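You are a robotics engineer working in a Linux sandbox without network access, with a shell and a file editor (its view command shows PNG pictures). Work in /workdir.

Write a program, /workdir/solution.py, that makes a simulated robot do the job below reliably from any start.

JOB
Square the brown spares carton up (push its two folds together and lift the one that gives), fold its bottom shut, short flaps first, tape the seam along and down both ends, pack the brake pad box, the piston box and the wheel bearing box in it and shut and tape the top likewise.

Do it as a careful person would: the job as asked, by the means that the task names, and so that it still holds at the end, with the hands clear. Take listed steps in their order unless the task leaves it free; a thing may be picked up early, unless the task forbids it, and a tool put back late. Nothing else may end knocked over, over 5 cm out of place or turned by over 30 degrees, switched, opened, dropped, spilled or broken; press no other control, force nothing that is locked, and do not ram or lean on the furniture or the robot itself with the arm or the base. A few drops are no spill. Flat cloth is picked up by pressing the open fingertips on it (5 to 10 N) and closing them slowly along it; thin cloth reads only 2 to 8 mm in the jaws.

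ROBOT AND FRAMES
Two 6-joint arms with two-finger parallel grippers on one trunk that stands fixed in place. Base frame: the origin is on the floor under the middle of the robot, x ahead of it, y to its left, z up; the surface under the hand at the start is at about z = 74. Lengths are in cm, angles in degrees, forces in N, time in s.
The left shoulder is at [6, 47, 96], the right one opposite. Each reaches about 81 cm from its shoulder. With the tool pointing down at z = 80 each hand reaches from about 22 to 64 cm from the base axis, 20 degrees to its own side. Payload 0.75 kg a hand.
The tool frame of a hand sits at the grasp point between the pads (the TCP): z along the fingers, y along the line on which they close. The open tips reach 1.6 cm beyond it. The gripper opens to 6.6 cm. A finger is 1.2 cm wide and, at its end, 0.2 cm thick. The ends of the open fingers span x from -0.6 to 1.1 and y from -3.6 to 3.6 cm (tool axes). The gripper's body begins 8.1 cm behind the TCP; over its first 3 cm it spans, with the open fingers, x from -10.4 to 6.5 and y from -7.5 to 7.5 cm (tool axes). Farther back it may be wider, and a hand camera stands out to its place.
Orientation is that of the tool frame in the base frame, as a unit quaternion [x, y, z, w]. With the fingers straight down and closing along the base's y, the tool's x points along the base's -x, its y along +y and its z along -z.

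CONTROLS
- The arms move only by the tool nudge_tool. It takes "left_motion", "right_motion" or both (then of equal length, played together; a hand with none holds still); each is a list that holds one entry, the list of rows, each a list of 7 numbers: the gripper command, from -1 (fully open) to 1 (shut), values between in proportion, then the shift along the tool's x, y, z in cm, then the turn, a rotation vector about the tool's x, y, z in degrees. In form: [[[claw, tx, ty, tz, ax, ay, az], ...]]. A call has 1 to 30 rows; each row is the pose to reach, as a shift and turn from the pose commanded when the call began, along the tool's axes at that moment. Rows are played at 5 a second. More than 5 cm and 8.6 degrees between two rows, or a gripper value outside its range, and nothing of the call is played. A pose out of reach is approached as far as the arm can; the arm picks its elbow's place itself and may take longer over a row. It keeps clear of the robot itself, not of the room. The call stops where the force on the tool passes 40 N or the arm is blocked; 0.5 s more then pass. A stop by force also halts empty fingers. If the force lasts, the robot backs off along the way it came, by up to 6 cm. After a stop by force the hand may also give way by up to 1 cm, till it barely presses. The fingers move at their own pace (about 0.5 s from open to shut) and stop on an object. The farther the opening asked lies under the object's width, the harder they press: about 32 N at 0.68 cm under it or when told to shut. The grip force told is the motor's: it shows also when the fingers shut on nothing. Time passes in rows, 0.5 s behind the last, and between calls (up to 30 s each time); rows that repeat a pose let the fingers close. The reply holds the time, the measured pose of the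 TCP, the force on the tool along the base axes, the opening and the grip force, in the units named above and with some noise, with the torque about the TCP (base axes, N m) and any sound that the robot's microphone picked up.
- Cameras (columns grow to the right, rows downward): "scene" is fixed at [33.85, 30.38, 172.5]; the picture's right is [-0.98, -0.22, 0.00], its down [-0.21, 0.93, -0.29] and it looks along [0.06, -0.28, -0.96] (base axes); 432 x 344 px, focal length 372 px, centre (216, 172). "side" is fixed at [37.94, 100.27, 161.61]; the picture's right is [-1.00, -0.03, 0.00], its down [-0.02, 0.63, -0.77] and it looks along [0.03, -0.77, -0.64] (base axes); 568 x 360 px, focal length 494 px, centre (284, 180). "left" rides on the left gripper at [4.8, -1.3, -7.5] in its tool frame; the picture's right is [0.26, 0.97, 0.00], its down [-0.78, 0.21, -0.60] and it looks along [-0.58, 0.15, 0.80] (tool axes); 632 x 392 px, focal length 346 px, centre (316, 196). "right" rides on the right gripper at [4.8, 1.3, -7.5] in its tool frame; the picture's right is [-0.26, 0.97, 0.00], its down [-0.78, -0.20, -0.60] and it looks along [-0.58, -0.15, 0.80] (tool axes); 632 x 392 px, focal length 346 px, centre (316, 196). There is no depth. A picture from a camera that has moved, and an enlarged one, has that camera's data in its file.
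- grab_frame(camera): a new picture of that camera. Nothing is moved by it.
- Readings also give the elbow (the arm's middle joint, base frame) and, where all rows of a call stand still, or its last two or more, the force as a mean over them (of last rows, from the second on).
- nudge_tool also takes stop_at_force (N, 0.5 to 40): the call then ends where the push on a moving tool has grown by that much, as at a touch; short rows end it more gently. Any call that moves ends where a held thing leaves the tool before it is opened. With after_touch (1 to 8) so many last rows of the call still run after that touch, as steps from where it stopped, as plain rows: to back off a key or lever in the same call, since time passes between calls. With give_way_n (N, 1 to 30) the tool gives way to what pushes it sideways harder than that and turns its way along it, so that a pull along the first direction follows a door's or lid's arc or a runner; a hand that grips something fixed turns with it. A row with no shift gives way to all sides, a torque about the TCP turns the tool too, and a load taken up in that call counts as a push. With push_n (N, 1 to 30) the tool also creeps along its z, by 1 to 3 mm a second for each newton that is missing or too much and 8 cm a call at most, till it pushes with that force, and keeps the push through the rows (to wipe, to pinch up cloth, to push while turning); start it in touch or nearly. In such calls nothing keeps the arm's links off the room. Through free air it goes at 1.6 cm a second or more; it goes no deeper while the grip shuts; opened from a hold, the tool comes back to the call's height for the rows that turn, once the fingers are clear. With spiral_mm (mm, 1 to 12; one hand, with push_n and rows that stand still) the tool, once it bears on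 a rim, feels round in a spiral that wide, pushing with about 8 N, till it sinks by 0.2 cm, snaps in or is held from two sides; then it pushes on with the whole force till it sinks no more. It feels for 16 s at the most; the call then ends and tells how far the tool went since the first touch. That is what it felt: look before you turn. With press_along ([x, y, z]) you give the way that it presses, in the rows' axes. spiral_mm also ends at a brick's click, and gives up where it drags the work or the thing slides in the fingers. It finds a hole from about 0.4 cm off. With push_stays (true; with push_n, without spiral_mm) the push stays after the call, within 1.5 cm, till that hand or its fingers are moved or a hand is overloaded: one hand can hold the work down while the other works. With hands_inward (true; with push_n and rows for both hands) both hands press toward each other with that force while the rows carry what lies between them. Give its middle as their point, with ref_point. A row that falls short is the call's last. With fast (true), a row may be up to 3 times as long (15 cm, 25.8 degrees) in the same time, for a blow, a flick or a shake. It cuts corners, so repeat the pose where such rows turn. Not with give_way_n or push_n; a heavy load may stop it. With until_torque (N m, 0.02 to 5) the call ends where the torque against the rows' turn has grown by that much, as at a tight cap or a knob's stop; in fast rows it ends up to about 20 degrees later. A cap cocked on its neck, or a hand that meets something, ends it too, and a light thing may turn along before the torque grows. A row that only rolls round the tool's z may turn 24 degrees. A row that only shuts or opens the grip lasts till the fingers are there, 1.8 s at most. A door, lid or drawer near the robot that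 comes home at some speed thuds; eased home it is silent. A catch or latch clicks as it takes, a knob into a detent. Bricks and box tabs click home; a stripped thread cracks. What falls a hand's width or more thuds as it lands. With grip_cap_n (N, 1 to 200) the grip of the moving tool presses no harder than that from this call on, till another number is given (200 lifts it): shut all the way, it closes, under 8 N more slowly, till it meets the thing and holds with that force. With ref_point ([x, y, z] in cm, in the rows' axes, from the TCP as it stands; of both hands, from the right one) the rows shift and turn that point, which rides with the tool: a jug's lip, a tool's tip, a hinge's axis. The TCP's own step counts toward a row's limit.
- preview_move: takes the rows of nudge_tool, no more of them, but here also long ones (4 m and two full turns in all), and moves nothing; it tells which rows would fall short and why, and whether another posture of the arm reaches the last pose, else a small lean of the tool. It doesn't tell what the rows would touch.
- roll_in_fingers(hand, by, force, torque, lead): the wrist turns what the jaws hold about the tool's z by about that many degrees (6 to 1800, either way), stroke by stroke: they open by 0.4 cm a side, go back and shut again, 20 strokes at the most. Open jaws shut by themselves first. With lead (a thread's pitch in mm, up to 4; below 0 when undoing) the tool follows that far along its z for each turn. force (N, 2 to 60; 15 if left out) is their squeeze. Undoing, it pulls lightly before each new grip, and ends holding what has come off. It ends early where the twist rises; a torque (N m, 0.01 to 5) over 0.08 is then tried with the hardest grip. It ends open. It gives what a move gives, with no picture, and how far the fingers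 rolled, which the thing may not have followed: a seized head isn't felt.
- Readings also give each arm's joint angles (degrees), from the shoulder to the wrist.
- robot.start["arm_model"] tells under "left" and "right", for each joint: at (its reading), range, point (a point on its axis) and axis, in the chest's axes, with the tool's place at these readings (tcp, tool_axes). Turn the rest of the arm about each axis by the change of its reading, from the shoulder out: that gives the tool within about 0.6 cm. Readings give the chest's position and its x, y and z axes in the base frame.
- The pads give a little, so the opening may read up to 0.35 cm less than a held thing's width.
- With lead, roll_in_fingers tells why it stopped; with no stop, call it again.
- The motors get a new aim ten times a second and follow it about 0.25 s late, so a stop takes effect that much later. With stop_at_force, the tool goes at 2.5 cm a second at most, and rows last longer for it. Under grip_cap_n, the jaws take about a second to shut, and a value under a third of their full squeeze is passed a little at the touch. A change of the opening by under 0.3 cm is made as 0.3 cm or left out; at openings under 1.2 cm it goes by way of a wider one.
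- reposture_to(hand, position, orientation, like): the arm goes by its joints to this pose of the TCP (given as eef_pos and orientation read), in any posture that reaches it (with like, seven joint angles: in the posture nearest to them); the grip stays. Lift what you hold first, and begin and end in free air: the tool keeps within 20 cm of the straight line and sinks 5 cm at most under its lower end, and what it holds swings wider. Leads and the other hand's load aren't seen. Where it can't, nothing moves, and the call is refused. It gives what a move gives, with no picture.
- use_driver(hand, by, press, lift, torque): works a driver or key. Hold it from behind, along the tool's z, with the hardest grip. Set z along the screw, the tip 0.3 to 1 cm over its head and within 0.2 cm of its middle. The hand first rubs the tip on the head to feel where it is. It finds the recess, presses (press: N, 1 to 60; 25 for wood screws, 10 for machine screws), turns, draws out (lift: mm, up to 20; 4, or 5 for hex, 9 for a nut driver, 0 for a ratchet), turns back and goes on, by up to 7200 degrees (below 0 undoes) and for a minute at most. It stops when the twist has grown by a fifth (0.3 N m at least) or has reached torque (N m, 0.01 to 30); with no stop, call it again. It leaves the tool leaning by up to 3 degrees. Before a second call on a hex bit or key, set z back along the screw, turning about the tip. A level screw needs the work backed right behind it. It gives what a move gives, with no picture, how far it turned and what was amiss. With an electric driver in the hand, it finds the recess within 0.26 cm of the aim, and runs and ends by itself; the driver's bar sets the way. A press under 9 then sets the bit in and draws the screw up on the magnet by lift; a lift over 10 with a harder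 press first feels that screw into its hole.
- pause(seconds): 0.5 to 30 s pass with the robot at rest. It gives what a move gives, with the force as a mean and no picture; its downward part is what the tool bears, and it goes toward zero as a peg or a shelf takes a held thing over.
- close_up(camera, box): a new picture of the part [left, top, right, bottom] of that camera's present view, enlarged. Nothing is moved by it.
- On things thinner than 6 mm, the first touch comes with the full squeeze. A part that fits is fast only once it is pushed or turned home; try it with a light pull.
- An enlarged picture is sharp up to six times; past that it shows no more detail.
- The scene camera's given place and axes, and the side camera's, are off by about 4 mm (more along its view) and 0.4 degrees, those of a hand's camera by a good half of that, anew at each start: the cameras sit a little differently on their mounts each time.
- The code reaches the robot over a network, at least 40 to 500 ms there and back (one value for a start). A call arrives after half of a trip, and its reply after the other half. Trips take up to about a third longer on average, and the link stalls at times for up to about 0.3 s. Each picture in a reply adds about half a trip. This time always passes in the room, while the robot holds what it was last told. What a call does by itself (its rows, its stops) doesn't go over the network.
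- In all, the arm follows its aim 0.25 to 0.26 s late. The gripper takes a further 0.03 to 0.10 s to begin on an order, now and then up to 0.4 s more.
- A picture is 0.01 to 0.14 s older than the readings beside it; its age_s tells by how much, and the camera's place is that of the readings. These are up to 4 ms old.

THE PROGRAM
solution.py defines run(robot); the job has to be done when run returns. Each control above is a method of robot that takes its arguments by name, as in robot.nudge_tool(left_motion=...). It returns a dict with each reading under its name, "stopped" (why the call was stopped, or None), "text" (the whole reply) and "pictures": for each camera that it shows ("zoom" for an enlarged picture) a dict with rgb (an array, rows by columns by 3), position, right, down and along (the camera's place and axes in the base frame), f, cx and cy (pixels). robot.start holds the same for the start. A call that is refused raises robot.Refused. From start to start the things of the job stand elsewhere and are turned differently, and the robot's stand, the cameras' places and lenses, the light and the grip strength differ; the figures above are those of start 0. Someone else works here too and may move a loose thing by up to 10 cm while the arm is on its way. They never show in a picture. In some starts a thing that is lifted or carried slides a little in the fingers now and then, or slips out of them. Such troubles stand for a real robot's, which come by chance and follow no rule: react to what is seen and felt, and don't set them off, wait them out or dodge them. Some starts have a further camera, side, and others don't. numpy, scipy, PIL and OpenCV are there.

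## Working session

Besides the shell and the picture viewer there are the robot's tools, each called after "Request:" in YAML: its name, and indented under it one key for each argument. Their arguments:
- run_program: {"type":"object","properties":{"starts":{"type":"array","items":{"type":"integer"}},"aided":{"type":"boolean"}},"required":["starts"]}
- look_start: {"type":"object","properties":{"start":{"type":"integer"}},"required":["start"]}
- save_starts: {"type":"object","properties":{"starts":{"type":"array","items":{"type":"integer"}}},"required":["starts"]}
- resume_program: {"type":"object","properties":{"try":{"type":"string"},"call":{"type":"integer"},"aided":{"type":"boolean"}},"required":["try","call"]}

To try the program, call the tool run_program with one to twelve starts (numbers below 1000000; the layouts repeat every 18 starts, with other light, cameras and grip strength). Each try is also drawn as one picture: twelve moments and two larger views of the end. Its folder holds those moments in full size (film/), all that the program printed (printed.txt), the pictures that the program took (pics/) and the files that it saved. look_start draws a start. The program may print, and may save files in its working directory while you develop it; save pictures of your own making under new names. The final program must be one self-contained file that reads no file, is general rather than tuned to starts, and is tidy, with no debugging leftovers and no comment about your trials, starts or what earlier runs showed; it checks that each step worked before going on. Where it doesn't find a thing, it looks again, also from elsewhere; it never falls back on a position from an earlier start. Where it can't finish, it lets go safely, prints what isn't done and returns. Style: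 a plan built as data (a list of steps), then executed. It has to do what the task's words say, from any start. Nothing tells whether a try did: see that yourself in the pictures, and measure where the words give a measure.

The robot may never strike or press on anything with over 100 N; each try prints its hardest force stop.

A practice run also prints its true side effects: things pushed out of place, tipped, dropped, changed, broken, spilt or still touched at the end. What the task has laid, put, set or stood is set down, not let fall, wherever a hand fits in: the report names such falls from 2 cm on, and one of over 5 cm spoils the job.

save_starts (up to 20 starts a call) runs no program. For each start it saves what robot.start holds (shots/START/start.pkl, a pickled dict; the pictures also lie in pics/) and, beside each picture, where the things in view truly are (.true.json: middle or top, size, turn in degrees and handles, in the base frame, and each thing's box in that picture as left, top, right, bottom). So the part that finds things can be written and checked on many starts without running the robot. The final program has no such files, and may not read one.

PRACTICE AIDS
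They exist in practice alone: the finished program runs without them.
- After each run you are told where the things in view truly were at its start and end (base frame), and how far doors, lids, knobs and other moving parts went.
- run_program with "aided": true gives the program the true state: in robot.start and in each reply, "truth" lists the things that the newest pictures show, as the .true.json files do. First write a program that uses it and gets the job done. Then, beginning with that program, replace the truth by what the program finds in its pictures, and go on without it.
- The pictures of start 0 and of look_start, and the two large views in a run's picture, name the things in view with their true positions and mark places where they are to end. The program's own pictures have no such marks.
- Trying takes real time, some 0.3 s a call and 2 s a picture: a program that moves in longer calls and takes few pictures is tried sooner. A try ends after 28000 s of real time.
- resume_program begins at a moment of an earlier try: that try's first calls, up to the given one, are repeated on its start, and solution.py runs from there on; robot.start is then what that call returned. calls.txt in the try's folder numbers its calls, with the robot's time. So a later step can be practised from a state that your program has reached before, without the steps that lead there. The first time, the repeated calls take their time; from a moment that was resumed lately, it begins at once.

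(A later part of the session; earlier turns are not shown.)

```bash
cd /workdir && python3 dev/sum.py 115 | cut -c1-260 | tail -80
```

```text
115_start6 11 [1234.6]   [1333] v138 hold tape g (0.0 0.3 -1.8 -0.7) mis 0.136 w 2.17 err(-0.2 0.2 0.3) piv 106.2 true 107.1 | across -0.4 0.1 -0.7 | mis 0.049 conf 0.44
   >> 279.5 ['stopped in row 21 (right hand)=the arm was blocked (hand on something outside); the commanded pose is now 
   2 [119.8] a move ended early: stopped in row 21 (right hand): the arm was blocke <- >> 279.5 ['stopped in row 21 (right hand)=the arm was blocked (hand on something outside); the 
   8 [932.2] the fingers have not closed on the piston box <- [946] v94 confirm piston 0/18113 err(-0.28 0.15 -0.49)
115_start10 12 [1503.8] real 2014 clock 1515.0 | across 0.0 0.4 -0.6 -0.0 0.8 -0.2 | mis 0.064 conf 0.49
115_start9 5 [596.5] real 1757 clock 1220.9 | across -1.0 1.2 -1.3 -0.3 -1.1 -0.5 0.9 0.3 | mis 0.051 conf 0.38
   5 [596.5] the tape does not come off the roll <- [742.3] top roller(8.5 1.2 0.9) slant 33 C(40.5 -16.1 86.6) y-100 W(90) b(90 90 90 90) t(0 0 -1
   5 [596.5] the tape does not hold the seam and both ends <- tape False (1.17 2.06 1.24 1.95)
   5 [596.5] the tape does not hold the seam and both ends <- tape False (1.17 2.07 1.18 1.86)
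   GAVE UP
115_start14 7 [849.1] real 1118 clock 945.3 | across 0.1 0.7 -0.2 | mis 0.039 conf 0.23
   2 [120.9] the brake pad box is not where it was seen <- [126] v20 confirm brake  42041/21555 err(-6.80 -5.38 0.18)
   2 [120.9] the brake pad box is not where it was seen <- [159] v24 confirm brake  1890/20363 err(0.06 -0.04 -0.51)
   7 [849.1] the brake pad box is not where it was seen <- [869] v83 confirm brake  4826/15461 err(0.07 -0.06 -0.53)
   7 [849.1] the brake pad box is not where it was seen <- [906] v89 confirm brake  5109/14630 err(0.07 -0.06 -0.26)
   7 [849.1] the brake pad box is not where it was seen <- [941] v95 confirm brake  5088/15109 err(0.05 -0.06 -0.71)
   GAVE UP
115_start13 12 [1424.4] real 1927 clock 1434.9 | across -0.5 0.2 -0.6 -0.5 0.8 0.4 | mis 0.047 conf 0.17
   2 [113.2] the piston box is not where it was seen <- [121] v20 confirm piston 33196/24303 err(-3.22 5.98 -0.96)
115_start15 2 [116.1] real 286 clock 264.8 | across  | mis 0.036 conf 0.17
   >> 196.3 ['stopped in row 13 (right hand)=the force on the tool passed its limit at 45 N (the readings are from after
   2 [116.1] a move ended early: stopped in row 13 (right hand): the force on the t <- >> 196.3 ['stopped in row 13 (right hand)=the force on the tool passed its limit at 45 N (the r
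   >> 226.9 ['stopped in row 13 (right hand)=the force on the tool passed its limit at 44 N (the readings are from after
   2 [116.1] a move ended early: stopped in row 13 (right hand): the force on the t <- >> 226.9 ['stopped in row 13 (right hand)=the force on the tool passed its limit at 44 N (the r
   >> 258.0 ['stopped in row 13 (right hand)=the force on the tool passed its limit at 42 N (the readings are from after
   2 [116.1] a move ended early: stopped in row 13 (right hand): the force on the t <- >> 258.0 ['stopped in row 13 (right hand)=the force on the tool passed its limit at 42 N (the r
   GAVE UP
115_start16 5 [455.9] real 835 clock 637.1 | across 0.5 0.5 -0.0 | mis 0.039 conf 0.27
   5 [455.9] a move ended early: out of reach <- >> 631.2 ["right hand out of reach, approached as far as the arm can=row 4 (row 4: the arm can'
   5 [455.9] the carton was not found <- [633] v61 NO carton (90 85 90 90) (40.4 -16.1 -100.5) err(0.67 0.03 -0.46) mis 1.000 firm 0 nex
   5 [455.9] the carton was not found <- [635] v61 NO carton (90 85 90 90) (40.4 -16.1 -100.5) err(0.67 0.03 -0.46) mis 1.000 firm 0 nex
   GAVE UP
115_start11 5 [456.8] real 776 clock 615.2 | across -0.3 1.3 | mis 0.07 conf 0.45
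   5 [456.8] the tape does not come off the roll <- [589.8] top roller(8.8 1.3 0.9) slant 33 C(40.5 -16.3 86.6) y-101 W(90) b(90 90 90 90) t(0 0 1 
   >> 606.0 ['stopped in row 20 (right hand)=the force on the tool passed its limit at 40 N (the readings are from after
   ~~^^^^^
  File "solution.py", line 1421, in tape
    if self.carton.form.back == 90 and self.tape_shows():
                                       ~~~~~~~~~~~~~~~^^
  File "solution.py", line 1843, in tape_shows
    r = super().tape_shows(); print('  tape', r, fm([min(s.last_shares[a:b]) for a, b in ((0, 11), (11, 16), (16, 27), (27, 32))], 2)); return r
                                                     ~~~^^^^^^^^^^^^^^^^^^^^
ValueError: min() iterable argument is empty

real 776 clock 615.2

115_start0 2 [129.4] real 230 clock 222.9 | across  | mis 0.046 conf 0.01
   2 [129.4] the right arm has no room at [ 41. -30.  78.] <- [196] v26 ok carton (2 0 0 0) (40.7 -9.6 -89.5) err(-0.46 0.31 -0.49) mis 0.017 firm 1098 next 
   2 [129.4] the right arm has no room at [ 41. -30.  78.] <- [207] v28 ok carton (2 0 0 0) (40.7 -9.6 -89.2) err(-0.43 0.31 -0.24) mis 0.017 firm 831 next (
   2 [129.4] the right arm has no room at [ 41. -30.  78.] <- [217] v30 ok carton (2 0 0 0) (40.7 -9.6 -89.4) err(-0.43 0.32 -0.39) mis 0.017 firm 839 next (
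   GAVE UP
115_start12 12 [1437.3] real 1970 clock 1447.9 | across -0.8 0.1 -1.0 -0.5 0.8 0.2 | mis 0.059 conf 0.45
   9 [935.4] the wheel bearing box is not where it was seen <- [942] v79 confirm wheel  28719/16354 err(0.50 -7.62 -0.70)
115_start1 5 [534.2] real 1742 clock 1231.7 | across -0.8 -0.0 -1.2 -0.6 0.1 -0.1 -0.6 -0.6 -1.4 | mis 0.057 conf 0.47
   5 [534.2] the tape does not hold the seam and both ends <- tape False (0.97 1.88 1.72 1.95)
   5 [534.2] the tape does not hold the seam and both ends <- tape False (1.06 1.89 1.56 1.97)
   5 [534.2] the tape does not hold the seam and both ends <- tape False (1.23 1.92 1.54 1.97)
   GAVE UP
115_start17 12 [1422.5] real 2014 clock 1432.1 | across -1.2 0.4 -0.8 -0.8 0.7 -0.2 | mis 0.043 conf 0.38
   2 [116.2] the fold has not given <- [258.9] mid  C(40.4 -13.4 74.7) y-89 W(2) b(0 0 0 0) t(0 0 0 0) |l e(-1.1 -1.9 0.5) F(4 -3 -4) 
```

```bash
cd /workdir && cat src/j_job.py
```

```text
# --------------------------------------------------------------------------- the job
FLAT_PLACE, TAPE_PLACE, PACK_PLACE = (spot_at(x, y, direction, LEVEL) for x, y, direction in
                                      ((40.5, -9.5, -90), (39.7, -15.8, -100), (40.5, 0.5, -90)))
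WORK_PLACE = [Block(vec(41, -12, LEVEL), np.eye(3), vec(14, 23.5, 9)), Block(vec(41, 19, LEVEL), np.eye(3), vec(5.5, 8, 9))]
# Where the hand goes in the carton with each box: its place, direction and lean, and how it takes the box.
Slot = namedtuple('Slot', 'along across direction lean first_lean ahead depth on')
SLOTS = {BRAKE: Slot(-5, 3.1, 126, 32, 26, 2.2, -0.15, None), PISTON: Slot(5.5, 2.7, 47, 27, 27, 0.8, 0, None),
         BEARING: Slot(-5, 3.1, 126, 32, 32, 1.7, 0.3, BRAKE)}
FLOOR, LOWEST = 0.75, 5.4                   # heights of the carton's inner floor, and of the TCP as deep as the hand fits in


def gap_between(points, blocks):
    """The least level distance of the points from the blocks."""
    return min((np.linalg.norm(np.maximum(np.abs((points - middle) @ axes) - half, 0), axis=1).min()
                for middle, axes, half in blocks), default=np.inf)


def footprint(spot, size):
    return spot.holds([np.mgrid[-0.5:0.5:5j, -0.5:0.5:3j, 0:1:2j].reshape(3, -1).T * size])[0]


class Job(Watcher):
    """The steps of the job. Each looks first, does what is still to do, and checks the result."""

    def __init__(self, robot):
        super().__init__(robot)
        self.fold_push = 15                 # N; more after a try in which the fold did not give

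    def both(self, stages, **options):
        self.move({hand: [stage[hand] for stage in stages] for hand in HANDS}, **options)

    def ready_both(self, stages):
        self.get_ready({hand: [stage[hand] for stage in stages] for hand in HANDS}, CARTON)
        self.confirm(self.carton, *HANDS)

    @property
    def body(self):
        """The middle of the standing carton's walls."""
        return self.carton.spot.raised(MIDDLES[self.carton.form.stance])

    # ------------------------------------------------------------------ moving the carton
    def bring(self, goal):
        for play in (1.3, 1.6, 2, 2.5):
            self.see(self.carton)
            if self.carton.spot.near(goal, play, 3 * play):
                return
            if self.carton.form.stance == LYING:
                self.drag(goal)
            elif self.carton.form.stance == BOTTOM_UP:
                self.carry(goal, self.carton.form, (MIDDLES[BOTTOM_UP],) * 2, lift=1.5)
            else:
                self.carry(goal, self.carton.form, (6.5, 6.5), lean=65)
        raise Trouble('the carton could not be brought to its place')

    def drag(self, goal):
        """Slides the lying carton over the table, pressed flat: with both hands, or with the right where the left does not reach."""
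        start, high, paths = self.carton.spot, 15 * sin(self.carton.form.wall), {}
        for hand, point in (('right', (5, 0)), ('left', (-16, -6))):
            at, pull = partial(on_flat, point), 2.5 * unit(goal.at(*point) - start.at(*point))
            ways = [at(start, 11 + high / 2), at(start, 1), at(start), at(start, 0, -7 * Z),
                    *[at(start.toward(goal, share), 0, pull - 7 * Z) for share in np.linspace(0.05, 1, 6)], at(goal), at(goal, 5 + high)]
            if hand == 'right' or self.can(hand, ways, CARTON):
                paths[hand] = ways
        self.get_ready(paths, CARTON)
        self.confirm(self.carton, *paths)
        for first, last in ((1, 4), (4, -2), (-2, None)):
            self.move({hand: ways[first:last] for hand, ways in paths.items()}, speed=1.1, spin=3, hold=1)
        self.put(self.carton, goal)

    def carry(self, goal, form, heights, rolls=(0, 0), lift=0, lean=86):
        """Takes the carton between both hands to the goal, rolling it about its length on the way."""
        start = self.carton.spot

        def at(share, up, gap=0, push=6):
            height, roll = (a + share * (b - a) for a, b in (heights, rolls))
            return between_hands(start.toward(goal, share), height + up, roll, gap, push, lean)

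        take = [at(0, 0, 3.5, 0), at(0, 0, 1, 0), at(0, 0, 0, 0), at(0, 0)]
        bring = [at(share, lift) for share in np.linspace(0, 1, 7)]
        leave = [at(1, 0.1), at(1, 0.1, 0, 0), at(1, 0.1, 3.5, 0)]
        self.ready_both(take + bring + leave)
        self.both(take[1:], speed=0.7, hold=3)
        self.both(bring, speed=1.5, spin=5)
        self.put(self.carton, goal, form)
        self.both(leave[:1], speed=0.8, hold=1)
        self.both(leave[1:], speed=0.8)

    def square(self):
        """Opens the flat carton by its two folds, and creases it past square so that it stays open."""
        self.see(self.carton)
        if self.carton.form.wall >= SQUARE:
            return
        self.clear_work_place()
        self.bring(FLAT_PLACE)
        hinge = self.lift_fold()
        self.both([past_square(hinge, 0)], spin=3)
        self.mark('pin')
        self.both([past_square(hinge, angle) for angle in (5, 10, 20, 30, 37, 43)], speed=0.5, hold=3, stop_at_force=20)
        self.mark('past')
        self.both([past_square(hinge, angle, 1) for angle in (35, 25, 15, 5, 0)], speed=1.5)
        self.move({'left': [Way(hinge.at(-25.3, 0, 1.5), at=LEAD)]}, speed=1.5)
        self.move({'right': [Way(hinge.at(up=18), at=LEAD)]}, speed=1)
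        self.put(self.carton, Spot(hinge.at(-9.2), hinge.along), Form(LYING, 80))
        self.locate(self.carton)
        if self.carton.form.wall < SQUARE:
            raise Trouble('the carton has not stayed square')

    def lift_fold(self):
        """Pushes the folds together and lifts the right one till the short walls stand. Returns the foot of the right wall."""
        spot, wall = self.carton.spot, self.carton.form.wall
        front, wall = Spot(spot.at(-7.5 * cos(wall)), spot.along), max(FLAT, wall - 6)

        def pushing(angle, share=1):
            return at_folds(front, angle, share * np.interp(angle, [8, 16, 30, 40, 88], [self.fold_push, 11, 8, 6, 1]))

        come = [at_folds(front, wall, 0, gap, lift) for gap, lift in ((2, 4), (1.3, 0.5), (0.6, 0.1), (0.4, 0))]
        middle = max(30, wall + 15)
        begin, rise = ([pushing(angle) for angle in np.linspace(*ends, 7)[1:]] for ends in ((wall + 6, middle), (middle, 88)))
        self.ready_both(come + begin + rise)
        self.both(come[1:2], speed=1.2)
        self.both(come[2:], speed=0.4)
        self.both([pushing(wall, share) for share in np.linspace(0.1, 1, 10)], hold=1)
        self.mark('push')
        self.both([pushing(wall + 3), pushing(wall + 6)], speed=0.2)
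        self.mark('give')
        self.both(begin, speed=0.6)
        self.mark('mid')
        left, right = (self.arms[hand].point(LEAD) for hand in HANDS)
        if not -2.5 < np.linalg.norm(right - left) - np.linalg.norm(begin[-1]['right'].p - begin[-1]['left'].p) < 1:
            self.fold_push += 3
            self.both([pushing(wall + 6, 0.4), pushing(wall, 0.1), *come[1::-1]], speed=0.6)
            raise Trouble('the fold has not given')
        self.both(rise, speed=0.8)
        self.mark('risen')
        return Spot(vec(*self.arms['left'].point(LEAD)[:2], LEVEL) + 21.3 * front.along, front.along)

    def stand_up(self):
        self.see(self.carton)
        if self.carton.form.stance == LYING:
            self.carry(PACK_PLACE, Form(BOTTOM_UP), (7.7, MIDDLES[BOTTOM_UP]), (0, 90), lift=5.5)
            self.locate(self.carton)

    def turn_over(self):
        self.see(self.carton)
        if self.carton.form.stance == BOTTOM_UP:
            self.carry(PACK_PLACE, Form(UPRIGHT), (8.9, 8.9), (-90, 90), lift=4.5)
            self.locate(self.carton)

    # ------------------------------------------------------------------ folding
    def fold(self):
        """Folds the short flaps in, and the long ones over them."""
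        self.see(self.carton)
        for flaps, crease in (('shorts', self.crease_shorts), ('front', partial(self.crease, -1)), ('back', partial(self.crease, 1))):
            if not getattr(self.carton.form, flaps):
                self.bring(PACK_PLACE)
                crease()
                if not self.rule_out(self.locate(self.carton), **{flaps: 0}):
                    self.reshape(**{flaps: 0})
                    raise Trouble('the flaps have not stayed folded')

    def reshape(self, **angles):
        self.put(self.carton, self.carton.spot, self.carton.form._replace(**angles))

    def crease_shorts(self):
        """Folds both short flaps in at once under spread fingertips, which keep the carton square."""
        at = partial(on_short_flaps, self.body, 0)
        come = [at(0, 5.5, lift, push, wall=self.carton.form.wall) for lift, push in ((4.5, 0), (1.5, 0), (0, 0), (-0.1, 1.5))]
        crease = [at(angle, reach, 0, 18 / reach) for angle, reach in
                  ((6, 5.5), (20, 5.5), (35, 5.5), (50, 5.2), (65, 4.7), (80, 4.3), (95, 4), (105, 4))]
        leave = [at(90, 4), at(65, 4, 1), at(45, 3, 2), at(90, -4, 4.5)]
        self.ready_both(come + crease + leave)
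        self.both(come[1:2], speed=0.8)
        self.both(come[2:] + crease[:2], speed=0.3)
        self.mark('shorts20')
        self.both(crease[2:], speed=0.6, hold=5)
        self.mark('shorts')
        self.both(leave, speed=1.2)
        self.reshape(wall=90, shorts=PRESSED)

    def crease(self, flap):
        """Holds the short flaps down and creases one long flap over them."""
        at, shorts = partial(on_short_flaps, self.body, flap), self.carton.form.shorts
        come = [at(90, -4, 4), at(shorts, 3.3, 1.5), at(shorts + 5, 3.3), at(92, 2.8, 0, 4)]
        down = partial(at, 100, 2.5, 0, 6)
        crease = [down(roll) for roll in range(0, 81, 10)] + [down(80, gap) for gap in (6.2, 5.7, 5.2, 4.8, 4.4)]
        leave = [down(80, 5.5), down(80), down(40), down(), at(90, 2.5, 1.5), at(90, -4, 3.5)]
        self.ready_both(come + crease + leave)
        self.both(come[1:], speed=0.7)
        self.mark('astride')
        self.both(crease, speed=0.8, spin=5, hold=3)
        self.both(leave, speed=1.2)
        self.reshape(shorts=85, **{'front' if flap < 0 else 'back': CREASED})

    def shut_flaps(self):
        """Presses both long flaps flat at once; the left hand stays to hold them."""
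        body = self.body

        def at(angle, lift=0, push=0):
            (left, down), (right, force) = (on_long_flap(body, flap, along, 5.5, angle, lift, push) for flap, along in ((-1, 0), (1, 3)))
            return {'left': holding(body)._replace(p=left, force=down), 'right': Way(right, leaning(-body.along, 45), SHUT, force, PAD)}

        come = [at(25, 4), at(28, 0.8)]
        press = [at(angle, 0, push) for angle, push in ((31, 0.5), (40, 1.3), (52, 2.3), (65, 3.3), (78, 4), (90, 5))]
        hold = [holding(body, lift=0.5, push=3), holding(body, push=8), holding(body)]
        leave = [at(90, lift)['right'] for lift in (0, 3, 8)]
        self.ready_both(come + press + [{'left': left, 'right': right} for left, right in zip(hold, leave)])
        self.both(come[1:], speed=1.2)
        self.both(press, speed=0.6)
        self.mark('pressed')
        self.move({'left': hold}, speed=0.6, hold=1)
        self.move({'right': leave}, speed=1.5)
        self.reshape(front=90, back=90)
        if not self.shows_shut(self.end_views()):
            raise Trouble('the flaps are not held shut')

    def shows_shut(self, views):
        views = self.locate(self.carton, views)
        return self.carton.form.front == 90 and all(self.rule_out(views, back=angle) for angle in (CREASED, PRESSED))

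    def end_views(self):
        """Low pictures of the carton's ends by the hands that are free."""
        body = self.body
        return [view for hand, side in SIDES.items() for view in self.views_from(
            hand, (self.viewpoint(hand, body.at(-side * far, -aside, up), body.at(-side * 7, 0, 4), spin)
                   for far, aside, up in ((32, 6, 22), (28, 8, 26), (24, 8, 28)) for spin in (0, 40, -40)))]

    # ------------------------------------------------------------------ taping
    def tape(self):
        """Lays one strip up one end, along the seam and down the other end."""
        if self.carton.form.back == 90 and self.tape_shows():
            return
        self.see(self.gun)
        self.bring(TAPE_PLACE)
        self.shut_flaps()
        self.take_gun()
        self.start_strip()
        self.end_strip()
        self.return_gun()
        self.move({'left': [holding(self.body, -2, 0.5, 0, 0), holding(self.body, -2, 0, 9, 0)]}, speed=1.5)
        if not self.tape_shows():
            raise Trouble('the tape does not hold the seam and both ends')

    def roller(self, *place, **options):
        return with_roller(self.arms['right'].hold, self.body, *place, **options)

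    def take_gun(self):
        """Lifts the gun by its handle, so that it swings down in the fingers and hangs from them."""
        arm, at = self.arms['right'], partial(on_gun, self.gun.spot, GRIP)
        come = [at(0, 4, 7)._replace(claw=OPEN), at(0, 4, 0.2)]
        rise = [at(tilt, 4 + tilt / 2, 0.2) for tilt in (10, 20, 30, 40, 50, 58)] + [at(58, 34, 6)]
        self.get_ready({'right': come + rise}, GUN)
        self.confirm(self.gun, 'right')
        self.grasp('right', self.gun, self.gun.spot, come[1], 2.1, 200)
        arm.load = GUN_MASS / 2, np.zeros(3)
        self.move({'right': rise}, speed=1.8)
        arm.hold = arm.hold.moved(0, 0, 95 - arm.hold.pivot).moved(-0.2, 1, 0)
        lean = 34
        for _ in range(4):
            self.see_gun()
            lack = PIVOT - arm.hold.pivot
            if lack < 3:
                return
            lean += min(lack, 18)
            self.move({'right': [at(58, lean, 6)]}, spin=2, hold=2)
            arm.hold = arm.hold.moved(0, 0, min(lack, 18))
        raise Trouble('the tape gun does not hang as it should')

    def see_gun(self):
        arm = self.arms['right']
        self.see_hold('right')
        arm.load = GUN_MASS, arm.hold.points(GUN_MIDDLE)

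    def return_gun(self):
        """Stands the gun on its nose and lays it down; it creeps back as it sinks, to where it lay."""
        arm, spot = self.arms['right'], self.gun.spot

        def at(tilt, lift=0.2):
            grip = -arm.hold.origin @ arm.hold.axes
            return on_gun(spot._replace(middle=spot.at(1.5)), grip, tilt, 4 + (arm.hold.pivot - 68) * tilt / 64, lift)

        self.get_ready({'right': [at(64, 7), at(64, 1)]}, 'table')
        with suppress(Trouble):
            self.see_gun()
        self.move({'right': [at(64, 1)]}, speed=1.5, spin=4)
        arm.load = GUN_MASS / 2, np.zeros(3)
        self.move({'right': [at(tilt) for tilt in (55, 45, 35, 25, 15, 6, 0)]}, speed=1.5)
        self.release('right', spot, at(0, 8))

    def start_strip(self):
        """Sticks the tape to the left end and rolls it up and along the seam."""
        roller, hold = self.roller, partial(holding, self.body)
        self.move({'right': [roller(26, 0, 20, across=7), roller(15, 3, 35, across=9), roller(0, 3, 45, across=11),
                             roller(-14, 3, 45, across=9), roller(-15.5, 2, 38)]})
        self.see_gun()
        self.move({'right': [roller(-14.2, -1, 28), roller(-13.2, -5.4, 15)]}, speed=1.5)
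        self.settle('right')
        self.mark('wall')
        self.heard = ''
        self.move({'right': [roller(-11.85, up, 15, (push, 0)) for up, push in ((-5.4, 0), (-5.1, 4), (-4.8, 7.5))]}, speed=0.4, hold=4)
        self.mark('stick')
        self.move({'right': [roller(-11.85, -4, 17, (6.5, 1.5)), roller(-11.85, -1.6, 22, (5.5, 1.5))]}, speed=0.4)
        self.mark('up')
        self.move({'right': [roller(-11.85, -0.3, 24, (3.5, 1.5)), roller(-11.6, 0.8, 24, (2.5, 0.5)), roller(-10.6, 1, 24, (2, -1)),
                             roller(-9, 1, 24, (1.5, -2.5))]}, speed=0.3)
        self.mark('edge')
        self.check_tape()
        self.move({'left': [Way(None), hold(0, 0.5, 0.8, 0), hold(0, -6.2, 0.8, 0), hold(0, -6.2, 0, 11)]}, speed=1)
        self.move({'right': [roller(along, 1, slant, (3.5, -7)) for along, slant in ((-8, 24), (0, 27), (8, 34))]}, speed=0.6)
        self.mark('top')
        self.check_tape()

    def check_tape(self):
        if 'rip' not in self.heard.split('snap')[-1]:
            raise Trouble('the tape does not come off the roll')

    def end_strip(self):
        """Rolls the tape over the right edge and down that end, and cuts it there."""
        roller, hold = self.roller, partial(holding, self.body)
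        self.move({'left': [hold(0, -6.2, 0, 0), hold(0, -6.2, 1, 0), hold(-2, 0.5, 1, 0), hold(-2, 0.5)]}, speed=1)
        self.move({'right': [roller(9.5, 1, 40, (3.5, -7)), roller(11, 1, 44, (2.5, -3)), roller(13.2, 1, 48, (1, 0)),
                             roller(13.2, -0.8, 54)]}, speed=0.4, spin=2)
        self.mark('off')
        self.settle('right')
        self.move({'right': [roller(11.85, -1.3, 54), roller(11.85, -1.3, 54, (-5, -1))]}, speed=0.4, hold=2)
        self.mark('over')
        self.heard, depth, arm = '', 4, self.arms['right']
        for slant in (54, 50, 44, 38, 30):
            self.move({'right': [roller(11.85, -depth, slant, (-5, -1.5))]}, speed=0.4, spin=2)
            self.mark(f'down{slant}')
            if 'snap' in self.heard:
                break
            depth += np.clip(arm.point(arm.at)[2] - self.body.at(up=5.25 - 5.5)[2], 0, 1.5)
        self.move({'right': [roller(11.85, -depth, slant), roller(14.5, -depth + 0.5, slant), roller(19, 1, 25)]}, speed=1)

    def tape_shows(self):
        """Looks at both ends of the carton. Tells whether its flaps are shut under a strip that runs down each end."""
        views = self.end_views()
        shut = self.shows_shut(views)
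        body, contrasts = self.body, []
        for view in views:
            points = vec(*[[body.at(-view.arm.side * along, across, up) for across in (-1.7, -0.9, 0.9, 1.7, -3.4, 3.4)]
                           for along, up in [*np.linspace((0, 5.3), (10, 5.3), 11), *np.linspace((10.9, 4.3), (10.9, 0.6), 5)]])
            strength = cv2.remap(cv2.blur(view.tints[1], (3, 3)), np.float32(view.pixels(points)), None, cv2.INTER_LINEAR)
            contrasts += list(strength[:, :4].max(1) / (strength[:, 4:].mean(1) + 0.01))
        self.last_shares = contrasts
        return shut and len(views) == 2 and min(contrasts) > 1.25

    # ------------------------------------------------------------------ boxes
    def grasp(self, hand, thing, spot, way, width, squeeze):
        arm = self.arms[hand]
        self.move({hand: [way]}, speed=1.5)
        self.move({hand: [Way(None, claw=SHUT)]}, hold=5, grip_cap_n=squeeze)
        if abs(self.width(hand) - width) > 0.6:
            raise Trouble(f'the fingers have not closed on the {thing.name}')
        p, R = arm.pose
        middle = R.T @ (spot.middle - p)
        arm.hold = Hold(thing, middle * (1, 0, 1), leaning(X, heading((-R[2, 2], -R[2, 0]))).T)
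        del self.blocks[thing.name]

    def release(self, hand, spot, away, claw=OPEN):
        arm = self.arms[hand]
        thing, arm.hold, arm.load = arm.hold.thing, None, None
        self.move({hand: [Way(None, claw=claw)]}, hold=4)
        self.put(thing, spot)
        self.move({hand: [away._replace(claw=claw)]}, speed=1.5)

    def pick(self, hand, box, spot, ways):
        self.get_ready({hand: ways}, box.name)
        self.confirm(box, hand)
        self.grasp(hand, box, spot, ways[1], box.form[1], 15)
        self.move({hand: ways[2:]}, speed=1.5)

    def set_down(self, hand, spot):
        """Sets the held box on the table, level."""
        arm = self.arms[hand]

        def at(lift):
            R = spot.axes @ arm.hold.axes.T
            return Way(spot.at(up=lift) - R @ arm.hold.origin, R)

        self.get_ready({hand: [at(5), at(0)]}, 'table')
        with suppress(Trouble):
            self.see_hold(hand)
        down = at(-0.05)
        self.move({hand: [at(1.5), down]}, speed=1, hold=1)
        self.release(hand, spot, Way(down.p - 6 * down.R[:, 2] + Z))

    def can(self, hand, ways, *skip):
        with suppress(NoRoom):
            return self.posture_for(hand, ways, skip, 3) is not None
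        return False

    def into_carton(self, box, spot, height=LOWEST):
        slot = SLOTS[box.name]
        R = leaning(about_z(slot.direction) @ spot.along, slot.lean)
        return [Way(spot.at(slot.along, slot.across, up), R) for up in (19 + box.form[2], height)]

    def packing_grasps(self, box, spot, carton):
        """Hands and ways that take a box standing at the spot as its place in the carton needs."""
        slot, grasps, blocks = SLOTS[box.name], [], self.blocks
        self.blocks = {**blocks, CARTON: blocks_round(carton, Carton.shape_of(Form(UPRIGHT)))}
        for hand in HANDS:
            for end in spot.both_ways:
                ways = on_box(end, slot.first_lean, min(slot.ahead, box.form[0] / 4), box.form[2] - slot.depth)
                if self.can(hand, ways, box.name) and self.can(hand, self.into_carton(box, carton), CARTON, *BOXES):
                    grasps.append((hand, end, ways))
        self.blocks = blocks
        return grasps

    def in_the_way(self, spot, size, more=0):
        track = [block for share in (0, 0.33, 0.67, 1)
                 for block in blocks_round(self.carton.spot.toward(FLAT_PLACE, share), [np.vstack(self.carton.shape)])]
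        return gap_between(footprint(spot, size), WORK_PLACE + track) < 0.5 + more

    def clear_work_place(self):
        """Sets aside the boxes that stand where the carton and the hands have to go."""
        boxes = sorted((self.things[name] for name in BOXES), key=lambda box: -box.spot.middle[1])
        for box in boxes:
            if self.in_the_way(box.spot, box.form):
                self.see(box)
                self.set_aside(box, lambda spot: not self.in_the_way(spot, box.form, 1))

    def set_aside(self, box, allowed):
        """Moves a box to an allowed spot from which it can be packed. One hand may pass it to the other by way of the table."""
        def final(hand, spot):
            return allowed(spot) and self.packing_grasps(box, spot, PACK_PLACE)

        def passing(hand, spot):
            return any(self.can(OTHER[hand], on_box(end, 20, 0, box.form[2] - 2), box.name) for end in spot.both_ways)

        for tilts in ([0], [-9, 9], [-17, 17]):
            if self.shift(box, tilts, final) or self.shift(box, tilts, passing) and self.shift(box, [0], final):
                return
        raise Trouble(f'there is no way to set the {box.name} aside')

    def shift(self, box, tilts, suits):
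        """Moves a box to the nearest free spot that suits. Tells whether there was one."""
        height, grasps = max(2.3, box.form[2] - 1.2), {}
        for ahead, lean, hand, end, tilt in product((0, -box.form[0] / 4), (20, 35, 5, 48), HANDS, box.spot.both_ways, tilts):
            if self.can(hand, ways := on_box(end, lean, ahead, height, tilt), box.name):
                grasps.setdefault((hand, lean), (end, ahead, ways))
        for spot in self.free_spots(box) if grasps else []:
            for (hand, lean), (end, ahead, ways) in grasps.items():
                if self.can(hand, on_box(spot, lean, ahead, height), box.name):
                    if not suits(hand, spot):
                        break
                    self.pick(hand, box, end, ways)
                    self.set_down(hand, spot)
                    self.locate(box)
                    return True
        return False

    def free_spots(self, box):
        """Spots of the table with room for a box, the nearest and roomiest first."""
        others = [block for name, blocks in self.blocks.items() if name not in ('table', 'platform', box.name) for block in blocks]
        places = sorted(((x, y) for x in range(24, 65, 2) for y in range(-40, 60, 2)),
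                        key=lambda place: np.linalg.norm(place - box.spot.middle[:2]))
        for room in (3, 1.5):
            for x, y in places:
                for direction in (-30, 0, -60, 30, -90, 60, 90):
                    spot = spot_at(x, y, direction, LEVEL)
                    points = footprint(spot, box.form)
                    if gap_between(points, others) > room and self.table_round(points) > room:
                        yield spot

    def pack(self, name):
        box, slot = self.things[name], SLOTS[name]
        self.bring(PACK_PLACE)
        if not box.fresh and self.lies_in_carton(box):
            return
        self.see(box)
        if not self.packing_grasps(box, box.spot, self.carton.spot):
            self.set_aside(box, lambda spot: True)
        grasps = self.packing_grasps(box, box.spot, self.carton.spot)
        if not grasps:
            raise Trouble(f'the {name} cannot be taken as the carton needs')
        hand, end, ways = grasps[0]
        arm = self.arms[hand]
        self.pick(hand, box, end, ways)
        self.get_ready({hand: self.into_carton(box, self.carton.spot)}, CARTON, 'table')
        slide, _, swing = self.see_hold(hand)
        if abs(slide) > 1 or abs(swing) > 12:
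            raise Trouble(f'the {name} has slid in the fingers')
        below = -(arm.hold.points(box.shape[0]) @ arm.pose_of(arm.aim)[1].T)[:, 2].min()
        floor = FLOOR + (self.things[slot.on].form[2] if slot.on else 0)
        above, down = self.into_carton(box, self.carton.spot, max(LOWEST, floor + below))
        self.move({hand: [down]}, speed=1.2, hold=2)
        self.release(hand, self.carton.spot, above, max(OPEN, claw_for(self.width(hand) + 1)))
        del self.blocks[name]
        if not self.lies_in_carton(box):
            raise Trouble(f'the {name} does not show in the carton')

    def lies_in_carton(self, box):
        views = self.locate(self.carton)
        inside = self.carton.spot.holds([CORNERS * (10, 7, 4) + 5 * Z])
        return max((likeness(view, box.colours)[cover(view, inside) > 0] > 0.5).sum() for view in views) > 400

    # ------------------------------------------------------------------ ending
    def withdraw(self):
        for hand in HANDS:
            self.stand_back(hand)

    def recover(self):
        """Puts down what the hands hold, and takes them away from the work."""
        for thing in self.things.values():
            thing.fresh = False
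        for hand in reversed(HANDS):
            arm = self.arms[hand]
            self.move({hand: [Way(None)]}, hold=6)
            if arm.hold and self.width(hand) < 1:
                self.put(arm.hold.thing, arm.hold.thing.spot)
                arm.hold = arm.load = None
            self.back_off(hand)
            if arm.hold and arm.hold.thing is self.gun:
                self.return_gun()
            elif arm.hold:
                self.set_down(hand, arm.hold.thing.spot)

    def back_off(self, hand):
        """Takes a hand that is close to something a little way off, in the direction that frees it most."""
        arm, clearance = self.arms[hand], self.gauge(hand, ['table'])
        p, R = arm.pose_of(arm.aim)
        shifts = [3 * unit(shift) for shift in (-R[:, 2], Z, *(Z + about_z(angle) @ X * 2 for angle in range(0, 360, 45)))]
        ends = [(q, shift) for shift in shifts if (q := arm.nearest(p + shift, R, arm.aim)) is not None and arm.room(q) > 2]
        if ends and self.gauge(hand)(arm.aim) < 2:
            self.move({hand: [Way(p + max(ends, key=lambda end: min(3, clearance(end[0])))[1])]}, speed=1)
```

```bash
cd /workdir && tail -5 runs/115_start6/printed.txt | cut -c1-400; tail -3 runs/115_start6/calls.txt | cut -c1-200; ls runs/115_start6; cat src/b_arm.py
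```

```text
633 1332.9 s nudge_tool
634 1333.1 s grab_frame
635 1340.5 s nudge_tool
calls.txt
film
film.png
log.txt
m01push.png
m02give.png
m03mid.png
m04push.png
m05give.png
m06mid.png
m07risen.png
m08pin.png
m09past.png
m10shorts20.png
m11shorts.png
m12astride.png
m13astride.png
m14pressed.png
m15wall.png
m16stick.png
m17up.png
m18edge.png
m19top.png
m20off.png
m21over.png
m22down54.png
m23down50.png
m24down44.png
m25down38.png
m26shorts20.png
m27shorts.png
m28astride.png
m29astride.png
m30pressed.png
pics
printed.txt
solution.py
v015survr.jpg
v016survl.jpg
v017survl.jpg
v018survl.jpg
v019survr.jpg
v020confl.jpg
v021see_l.jpg
v022local.jpg
v023confl.jpg
v024see_l.jpg
v025local.jpg
v026confl.jpg
v027see_l.jpg
v028local.jpg
v029confr.jpg
v030local.jpg
v031locar.jpg
v032confl.jpg
v033confr.jpg
v034local.jpg
v035locar.jpg
v036confr.jpg
v037confl.jpg
v038local.jpg
v039locar.jpg
v040confl.jpg
v041confr.jpg
v042local.jpg
v043locar.jpg
v044confl.jpg
v045confr.jpg
v046local.jpg
v047locar.jpg
v048confl.jpg
v049confr.jpg
v050local.jpg
v051locar.jpg
v052confl.jpg
v053confr.jpg
v054local.jpg
v055locar.jpg
v056confl.jpg
v057confr.jpg
v058local.jpg
v059locar.jpg
v060locar.jpg
v061confl.jpg
v062confr.jpg
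v063local.jpg
v064locar.jpg
v065confl.jpg
v066confr.jpg
v067end_r.jpg
v068locar.jpg
v069confr.jpg
v070see_r.jpg
v071see_r.jpg
v072see_r.jpg
v073see_r.jpg
v074see_r.jpg
v075see_r.jpg
v076end_l.jpg
v077end_r.jpg
v078local.jpg
v079locar.jpg
v080confl.jpg
v081confr.jpg
v082local.jpg
v083locar.jpg
v084local.jpg
v085locar.jpg
v086local.jpg
v087confl.jpg
v088see_l.jpg
v089local.jpg
v090locar.jpg
v091local.jpg
v092locar.jpg
v093local.jpg
v094confl.jpg
v095local.jpg
v096locar.jpg
v097local.jpg
v098locar.jpg
v099local.jpg
v100confl.jpg
v101see_l.jpg
v102local.jpg
v103confl.jpg
v104see_l.jpg
v105local.jpg
v106locar.jpg
v107local.jpg
v108locar.jpg
v109local.jpg
v110confl.jpg
v111see_l.jpg
v112local.jpg
v113locar.jpg
v114confl.jpg
v115confr.jpg
v116local.jpg
v117locar.jpg
v118confl.jpg
v119confr.jpg
v120local.jpg
v121locar.jpg
v122confl.jpg
v123confr.jpg
v124local.jpg
v125locar.jpg
v126locar.jpg
v127confl.jpg
v128confr.jpg
v129local.jpg
v130locar.jpg
v131confl.jpg
v132confr.jpg
v133end_r.jpg
v134locar.jpg
v135confr.jpg
v136see_r.jpg
v137see_r.jpg
v138see_r.jpg
# --------------------------------------------------------------------------- arms
HANDS = ('left', 'right')
SIDES = {'left': 1, 'right': -1}
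OTHER = {'left': 'right', 'right': 'left'}
SHOULDERS = {hand: vec(6, 47 * side, 96) for hand, side in SIDES.items()}
OPEN, SHUT = -1.0, 1.0
TIP = vec(0.5, 0, 1.7)                      # middle of the shut fingertips, in tool axes
LIMITS = vec((-175, 175), (-104, 70), (20, 178), (-175, 175), (-105, 126), (-175, 175))
UPPER_ARM, FOREARM, WRIST = vec(6, 0, 30), 30.0, 20.0
SAG = vec(0, 0.16, 0.145, 0.7, 0.2, 0)      # degrees that each joint gives per N m of the arm's weight
GIVE = vec(0.9, 0.38, 0.29, 0.72, 0.45, 3)  # degrees that each joint gives per N m from outside
STICK = vec(0.16, 0.22, 0.43, 0.16, 0.22, 0.08)
STICK_PER_LOAD = vec(0, 0.085, 0, 0, 0, 0)

# A waypoint: the point `at` of the tool goes to p, with the tool's axes R, pressing there with `force`.
Way = namedtuple('Way', 'p R claw force at', defaults=(None, None, None, None))


class Arm:
    """Kinematics of one arm, and the commands that bring its soft joints to a true pose."""

    def __init__(self, name):
        self.name, self.shoulder, self.side = name, SHOULDERS[name], SIDES[name]
        self.offset = np.zeros(6)           # true joint angles less the readings
        self.shift = np.zeros(3)            # true place of the shoulder less the given one
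        self.mount = np.zeros(6)            # the hand camera's error on its mount: turn and shift
        self.lean = np.zeros(6)             # the side from which each joint's friction was taken up
        self.trim = np.zeros(6)
        self.force = np.zeros(3)
        self.at = np.zeros(3)
        self.hold = None                    # what is held, and how
        self.load = None                    # the mass that the hand bears, and its middle in tool axes
        self.claw = OPEN
        self.read = self.aim = self.sent = None

    def links(self, q):
        """Joint axes, points on them, the TCP and the tool's axes."""
        s = -self.side
        waist = about_z(s * q[0])
        shoulder = self.shoulder + self.shift
        elbow = shoulder + waist @ about_y(q[1]) @ UPPER_ARM
        fore = waist @ about_y(q[1] + q[2])
        wrist = elbow + FOREARM * fore[:, 2]
        rolled = fore @ about_z(s * q[3])
        R = rolled @ about_y(q[4]) @ about_z(s * q[5])
        axes = np.array([s * Z, waist[:, 1], waist[:, 1], s * fore[:, 2], rolled[:, 1], s * R[:, 2]])
        points = np.array([shoulder, shoulder, elbow, wrist, wrist, wrist])
        return axes, points, wrist + WRIST * R[:, 2], R

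    def pose_of(self, q):
        return self.links(q)[2:]

    def postures(self, p, R):
        """The joint angles that reach a pose, whatever their limits."""
        s = -self.side
        w = p - WRIST * R[:, 2] - self.shoulder - self.shift
        a, d = np.linalg.norm(UPPER_ARM), np.linalg.norm(w)
        if not 5 < d < a + FOREARM - 0.01:
            return []
        crank = math.degrees(math.atan2(UPPER_ARM[0], UPPER_ARM[2]))
        bend = math.degrees(math.acos((d * d - a * a - FOREARM ** 2) / (2 * a * FOREARM)))
        rise = math.degrees(math.atan2(math.hypot(w[0], w[1]), w[2])
                            - math.acos((d * d + a * a - FOREARM ** 2) / (2 * a * d)))
        M = (about_z(heading(w)) @ about_y(rise + bend)).T @ R
        pitch = math.degrees(math.acos(min(1.0, max(-1.0, M[2, 2]))))
        return [vec(s * heading(w), rise - crank, bend + crank, s * heading(k * M[:, 2]), k * pitch,
                    s * heading((-k * M[2, 0], k * M[2, 1]))) for k in (1, -1)]

    def nearest(self, p, R, q):
        options = [q + wrap(other - q) for other in self.postures(p, R)]
        return min(options, key=lambda other: np.abs(other - q).sum()) if options else None

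    def room(self, q):
        """Degrees left before the nearest joint limit."""
        q = q - self.offset
        return min(np.min(q - LIMITS[:, 0]), np.min(LIMITS[:, 1] - q))

    @property
    def joints(self):
        return self.read + self.offset

    @property
    def pose(self):
        return self.pose_of(self.joints)

    def point(self, at):
        p, R = self.pose
        return p + R @ at

    def command_for(self, q, lean, force, at):
        """The pose to command so that the arm comes to rest at the true joint angles q."""
        axes, points, p, R = self.links(q)

        def torques(place, push):
            return np.einsum('ij,ij->i', axes, np.cross(place - points, push)) / 100

        elbow, wrist = points[2], points[3]
        weight = np.zeros(6)
        for joints, mass, middle in ((2, 0.8, 0.3 * self.shoulder + 0.7 * elbow), (3, 0.73, 0.4 * elbow + 0.6 * wrist),
                                     (5, 0.12, wrist + 4 * R[:, 2]), (6, 0.6, wrist + R @ vec(-1, 0, 9.5))):
            weight[:joints] += torques(middle, -9.81 * mass * Z)[:joints]
        outside = torques(p + R @ at, -force)
        if self.load:
            outside += torques(p + R @ self.load[1], -9.81 * self.load[0] * Z)
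        stick = STICK + STICK_PER_LOAD * np.abs(weight + outside)
        p, R = self.pose_of(q - self.offset - SAG * weight - GIVE * outside + lean * stick + self.trim)
        return p - self.shift, R


class Rig:
    """Both arms: turns waypoints into calls and keeps the books on what was commanded."""

    def __init__(self, robot):
        self.robot, self.heard = robot, ''
        self.arms = {hand: Arm(hand) for hand in HANDS}
        self.take(robot.start)
        for arm in self.arms.values():
            self.resync(arm)

    def take(self, reply):
        self.reply = reply
        self.heard += str(reply.get('heard') or '')
        for hand, arm in self.arms.items():
            angles = reply[hand + '_joint angles']
            rough = vec(*angles[:2], *angles[3:])
            p, R = self.read_pose(hand)
            exact = arm.nearest(p + arm.shift, R, rough)
            arm.read = exact if exact is not None and np.abs(exact - rough).max() < 0.6 else rough
        return reply

    def read_pose(self, hand):
        return vec(*self.reply[hand + '_eef_pos']), Rotation.from_quat(self.reply[hand + '_orientation']).as_matrix()

    def resync(self, arm):
        arm.sent, arm.aim = self.read_pose(arm.name), arm.joints
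        arm.trim, arm.lean, arm.force = np.zeros(6), np.zeros(6), np.zeros(3)

    def width(self, hand):
        return self.reply[hand + '_gripper_width']

    def rows_through(self, paths, speed, spin, begin=None):
        """For each hand the rows (joints, claw, force, at) through its waypoints; the hands keep in step."""
        rows = {hand: [] for hand in paths}
        now = {hand: (arm.aim if begin is None else begin, arm.claw, arm.force, arm.at)
               for hand, arm in self.arms.items() if hand in paths}
        for leg in range(max(map(len, paths.values()))):
            legs, count = {}, 1
            for hand, ways in paths.items():
                way = ways[leg] if leg < len(ways) else Way(None, force=now[hand][2], at=now[hand][3])
                at = np.zeros(3) if way.at is None else way.at
                p, R = self.arms[hand].pose_of(now[hand][0])
                start = p + R @ at
                shift = np.zeros(3) if way.p is None else way.p - start
                twist = np.zeros(3) if way.R is None else turn_of(way.R @ R.T)
                travel = np.linalg.norm(shift) + np.linalg.norm(at) * math.radians(np.linalg.norm(twist))
                count = max(count, math.ceil(travel / speed), math.ceil(np.linalg.norm(twist) / spin))
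                legs[hand] = way, at, start, R, shift, twist
            for hand, (way, at, start, R, shift, twist) in legs.items():
                arm, (q, claw, force, _) = self.arms[hand], now[hand]
                claw = claw if way.claw is None else way.claw
                goal = np.zeros(3) if way.force is None else way.force
                for k in np.arange(1, count + 1) / count:
                    axes = turn_by(k * twist) @ R
                    q = arm.nearest(start + k * shift - axes @ at, axes, q)
                    if q is None or arm.room(q) < 1.5:
                        raise NoRoom(f'the {hand} arm cannot reach {np.round(start + k * shift)}')
                    rows[hand].append((q, claw, force + k * (goal - force), at))
                now[hand] = rows[hand][-1]
        return rows

    def move(self, paths, speed=3.0, spin=6.0, hold=0, **options):
        """Moves the hands through their waypoints, in cm and degrees a row."""
        rows = self.rows_through(paths, speed, spin)
        self.play({hand: steps + steps[-1:] * hold for hand, steps in rows.items()}, **options)

    def glide(self, hand, goals, step=4.0):
        """Turns the joints evenly from goal to goal, which is safe where the wrist passes through straight."""
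        arm, rows = self.arms[hand], []
        q = arm.aim
        for goal in np.atleast_2d(goals):
            count = max(1, math.ceil(np.abs(goal - q).max() / step))
            rows += [(q + k / count * (goal - q), arm.claw, np.zeros(3), np.zeros(3)) for k in range(1, count + 1)]
            q = goal
        self.play({hand: rows})

    def play(self, rows, **options):
        poses = {}
        for hand, steps in rows.items():
            arm, poses[hand] = self.arms[hand], []
            for q, claw, force, at in steps:
                arm.lean = np.clip(arm.lean + (q - arm.aim) / 0.08, -1, 1)
                arm.aim, arm.claw, arm.force, arm.at = q, claw, force, at
                poses[hand].append((*arm.command_for(q, arm.lean, force, at), claw))
        self.send(poses, **options)

    def send(self, poses, **options):
        """Sends commanded poses, split where a step would be too long for one row."""
        steps, last = [], {hand: self.arms[hand].sent for hand in poses}
        for row in zip(*poses.values()):
            goal = dict(zip(poses, row))
            twist = {hand: turn_of(goal[hand][1] @ last[hand][1].T) for hand in goal}
            count = math.ceil(max(max(np.linalg.norm(goal[hand][0] - last[hand][0]) / 4.8,
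                                      np.linalg.norm(twist[hand]) / 8.3, 0.1) for hand in goal))
            for k in np.arange(1, count + 1) / count:
                steps.append({hand: (last[hand][0] + k * (p - last[hand][0]), turn_by(k * twist[hand]) @ last[hand][1], claw)
                              for hand, (p, _, claw) in goal.items()})
            last = goal
        for first in range(0, len(steps), 30):
            batch, motion = steps[first:first + 30], {}
            for hand in poses:
                p0, R0 = self.arms[hand].sent
                motion[hand + '_motion'] = [[[float(v) for v in (claw, *R0.T @ (p - p0), *turn_of(R0.T @ R))]
                                             for p, R, claw in (step[hand] for step in batch)]]
                self.arms[hand].sent = batch[-1][hand][:2]
            reply = self.take(self.robot.nudge_tool(**motion, **options))
            if 'thing left' in str(reply['stopped']) and not any(self.arms[hand].hold for hand in poses):
                return self.go_on(steps[first + int(re.search(r'row (\d+)', reply['text'])[1]) - 1:], options)
            if reply['stopped'] or 'out of reach' in reply['text']:
                for hand in HANDS if reply['stopped'] else poses:
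                    self.resync(self.arms[hand])
                raise Trouble(f"a move ended early: {reply['stopped'] or 'out of reach'}")

    def go_on(self, steps, options):
        """Takes up a move that was stopped because something that both fingers merely touched has left them."""
        poses = {hand: [step.get(hand, (*arm.sent, arm.claw)) for step in steps] for hand, arm in self.arms.items()}
        for hand, arm in self.arms.items():
            arm.sent = self.read_pose(hand)
        self.send(poses, **options)

    def settle(self, *hands, within=0.15, tries=3):
        """Trims the commands of hands in free air until they stand where they were sent."""
        for _ in range(tries):
            rows = {}
            for hand in hands:
                arm = self.arms[hand]
                p, R = arm.pose_of(arm.aim)
                if np.linalg.norm(p + R @ arm.at - arm.point(arm.at)) > within:
                    miss = arm.aim - arm.joints
                    onward = miss * arm.lean > 0
                    arm.trim = arm.trim + np.where(onward, 0.8, 0.5) * miss
                    arm.lean = np.where(np.abs(miss) > 0.1, np.sign(miss), arm.lean)
                    rows[hand] = [(arm.aim, arm.claw, arm.force, arm.at)]
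            if not rows:
                return
            self.play(rows)

    def swing(self, hand, q):
        """Takes an arm by its joints to the true joint angles q."""
        arm = self.arms[hand]
        arm.trim, arm.force, arm.at = np.zeros(6), np.zeros(3), np.zeros(3)
        arm.lean = np.clip((q - arm.aim) / 0.08, -1, 1)
        p, R = arm.command_for(q, arm.lean, arm.force, arm.at)
        like = [float(v) for v in (*q[:2], 0, *q[2:])]
        reply = self.take(self.robot.reposture_to(hand=hand, position=p.tolist(), like=like,
                                                  orientation=Rotation.from_matrix(R).as_quat().tolist()))
        arm.sent, arm.aim = (p, R), q
        if reply['stopped'] or np.abs(arm.joints - q).max() > 8:
            self.resync(arm)
            raise Trouble(f'the {hand} arm did not reach its posture')
```

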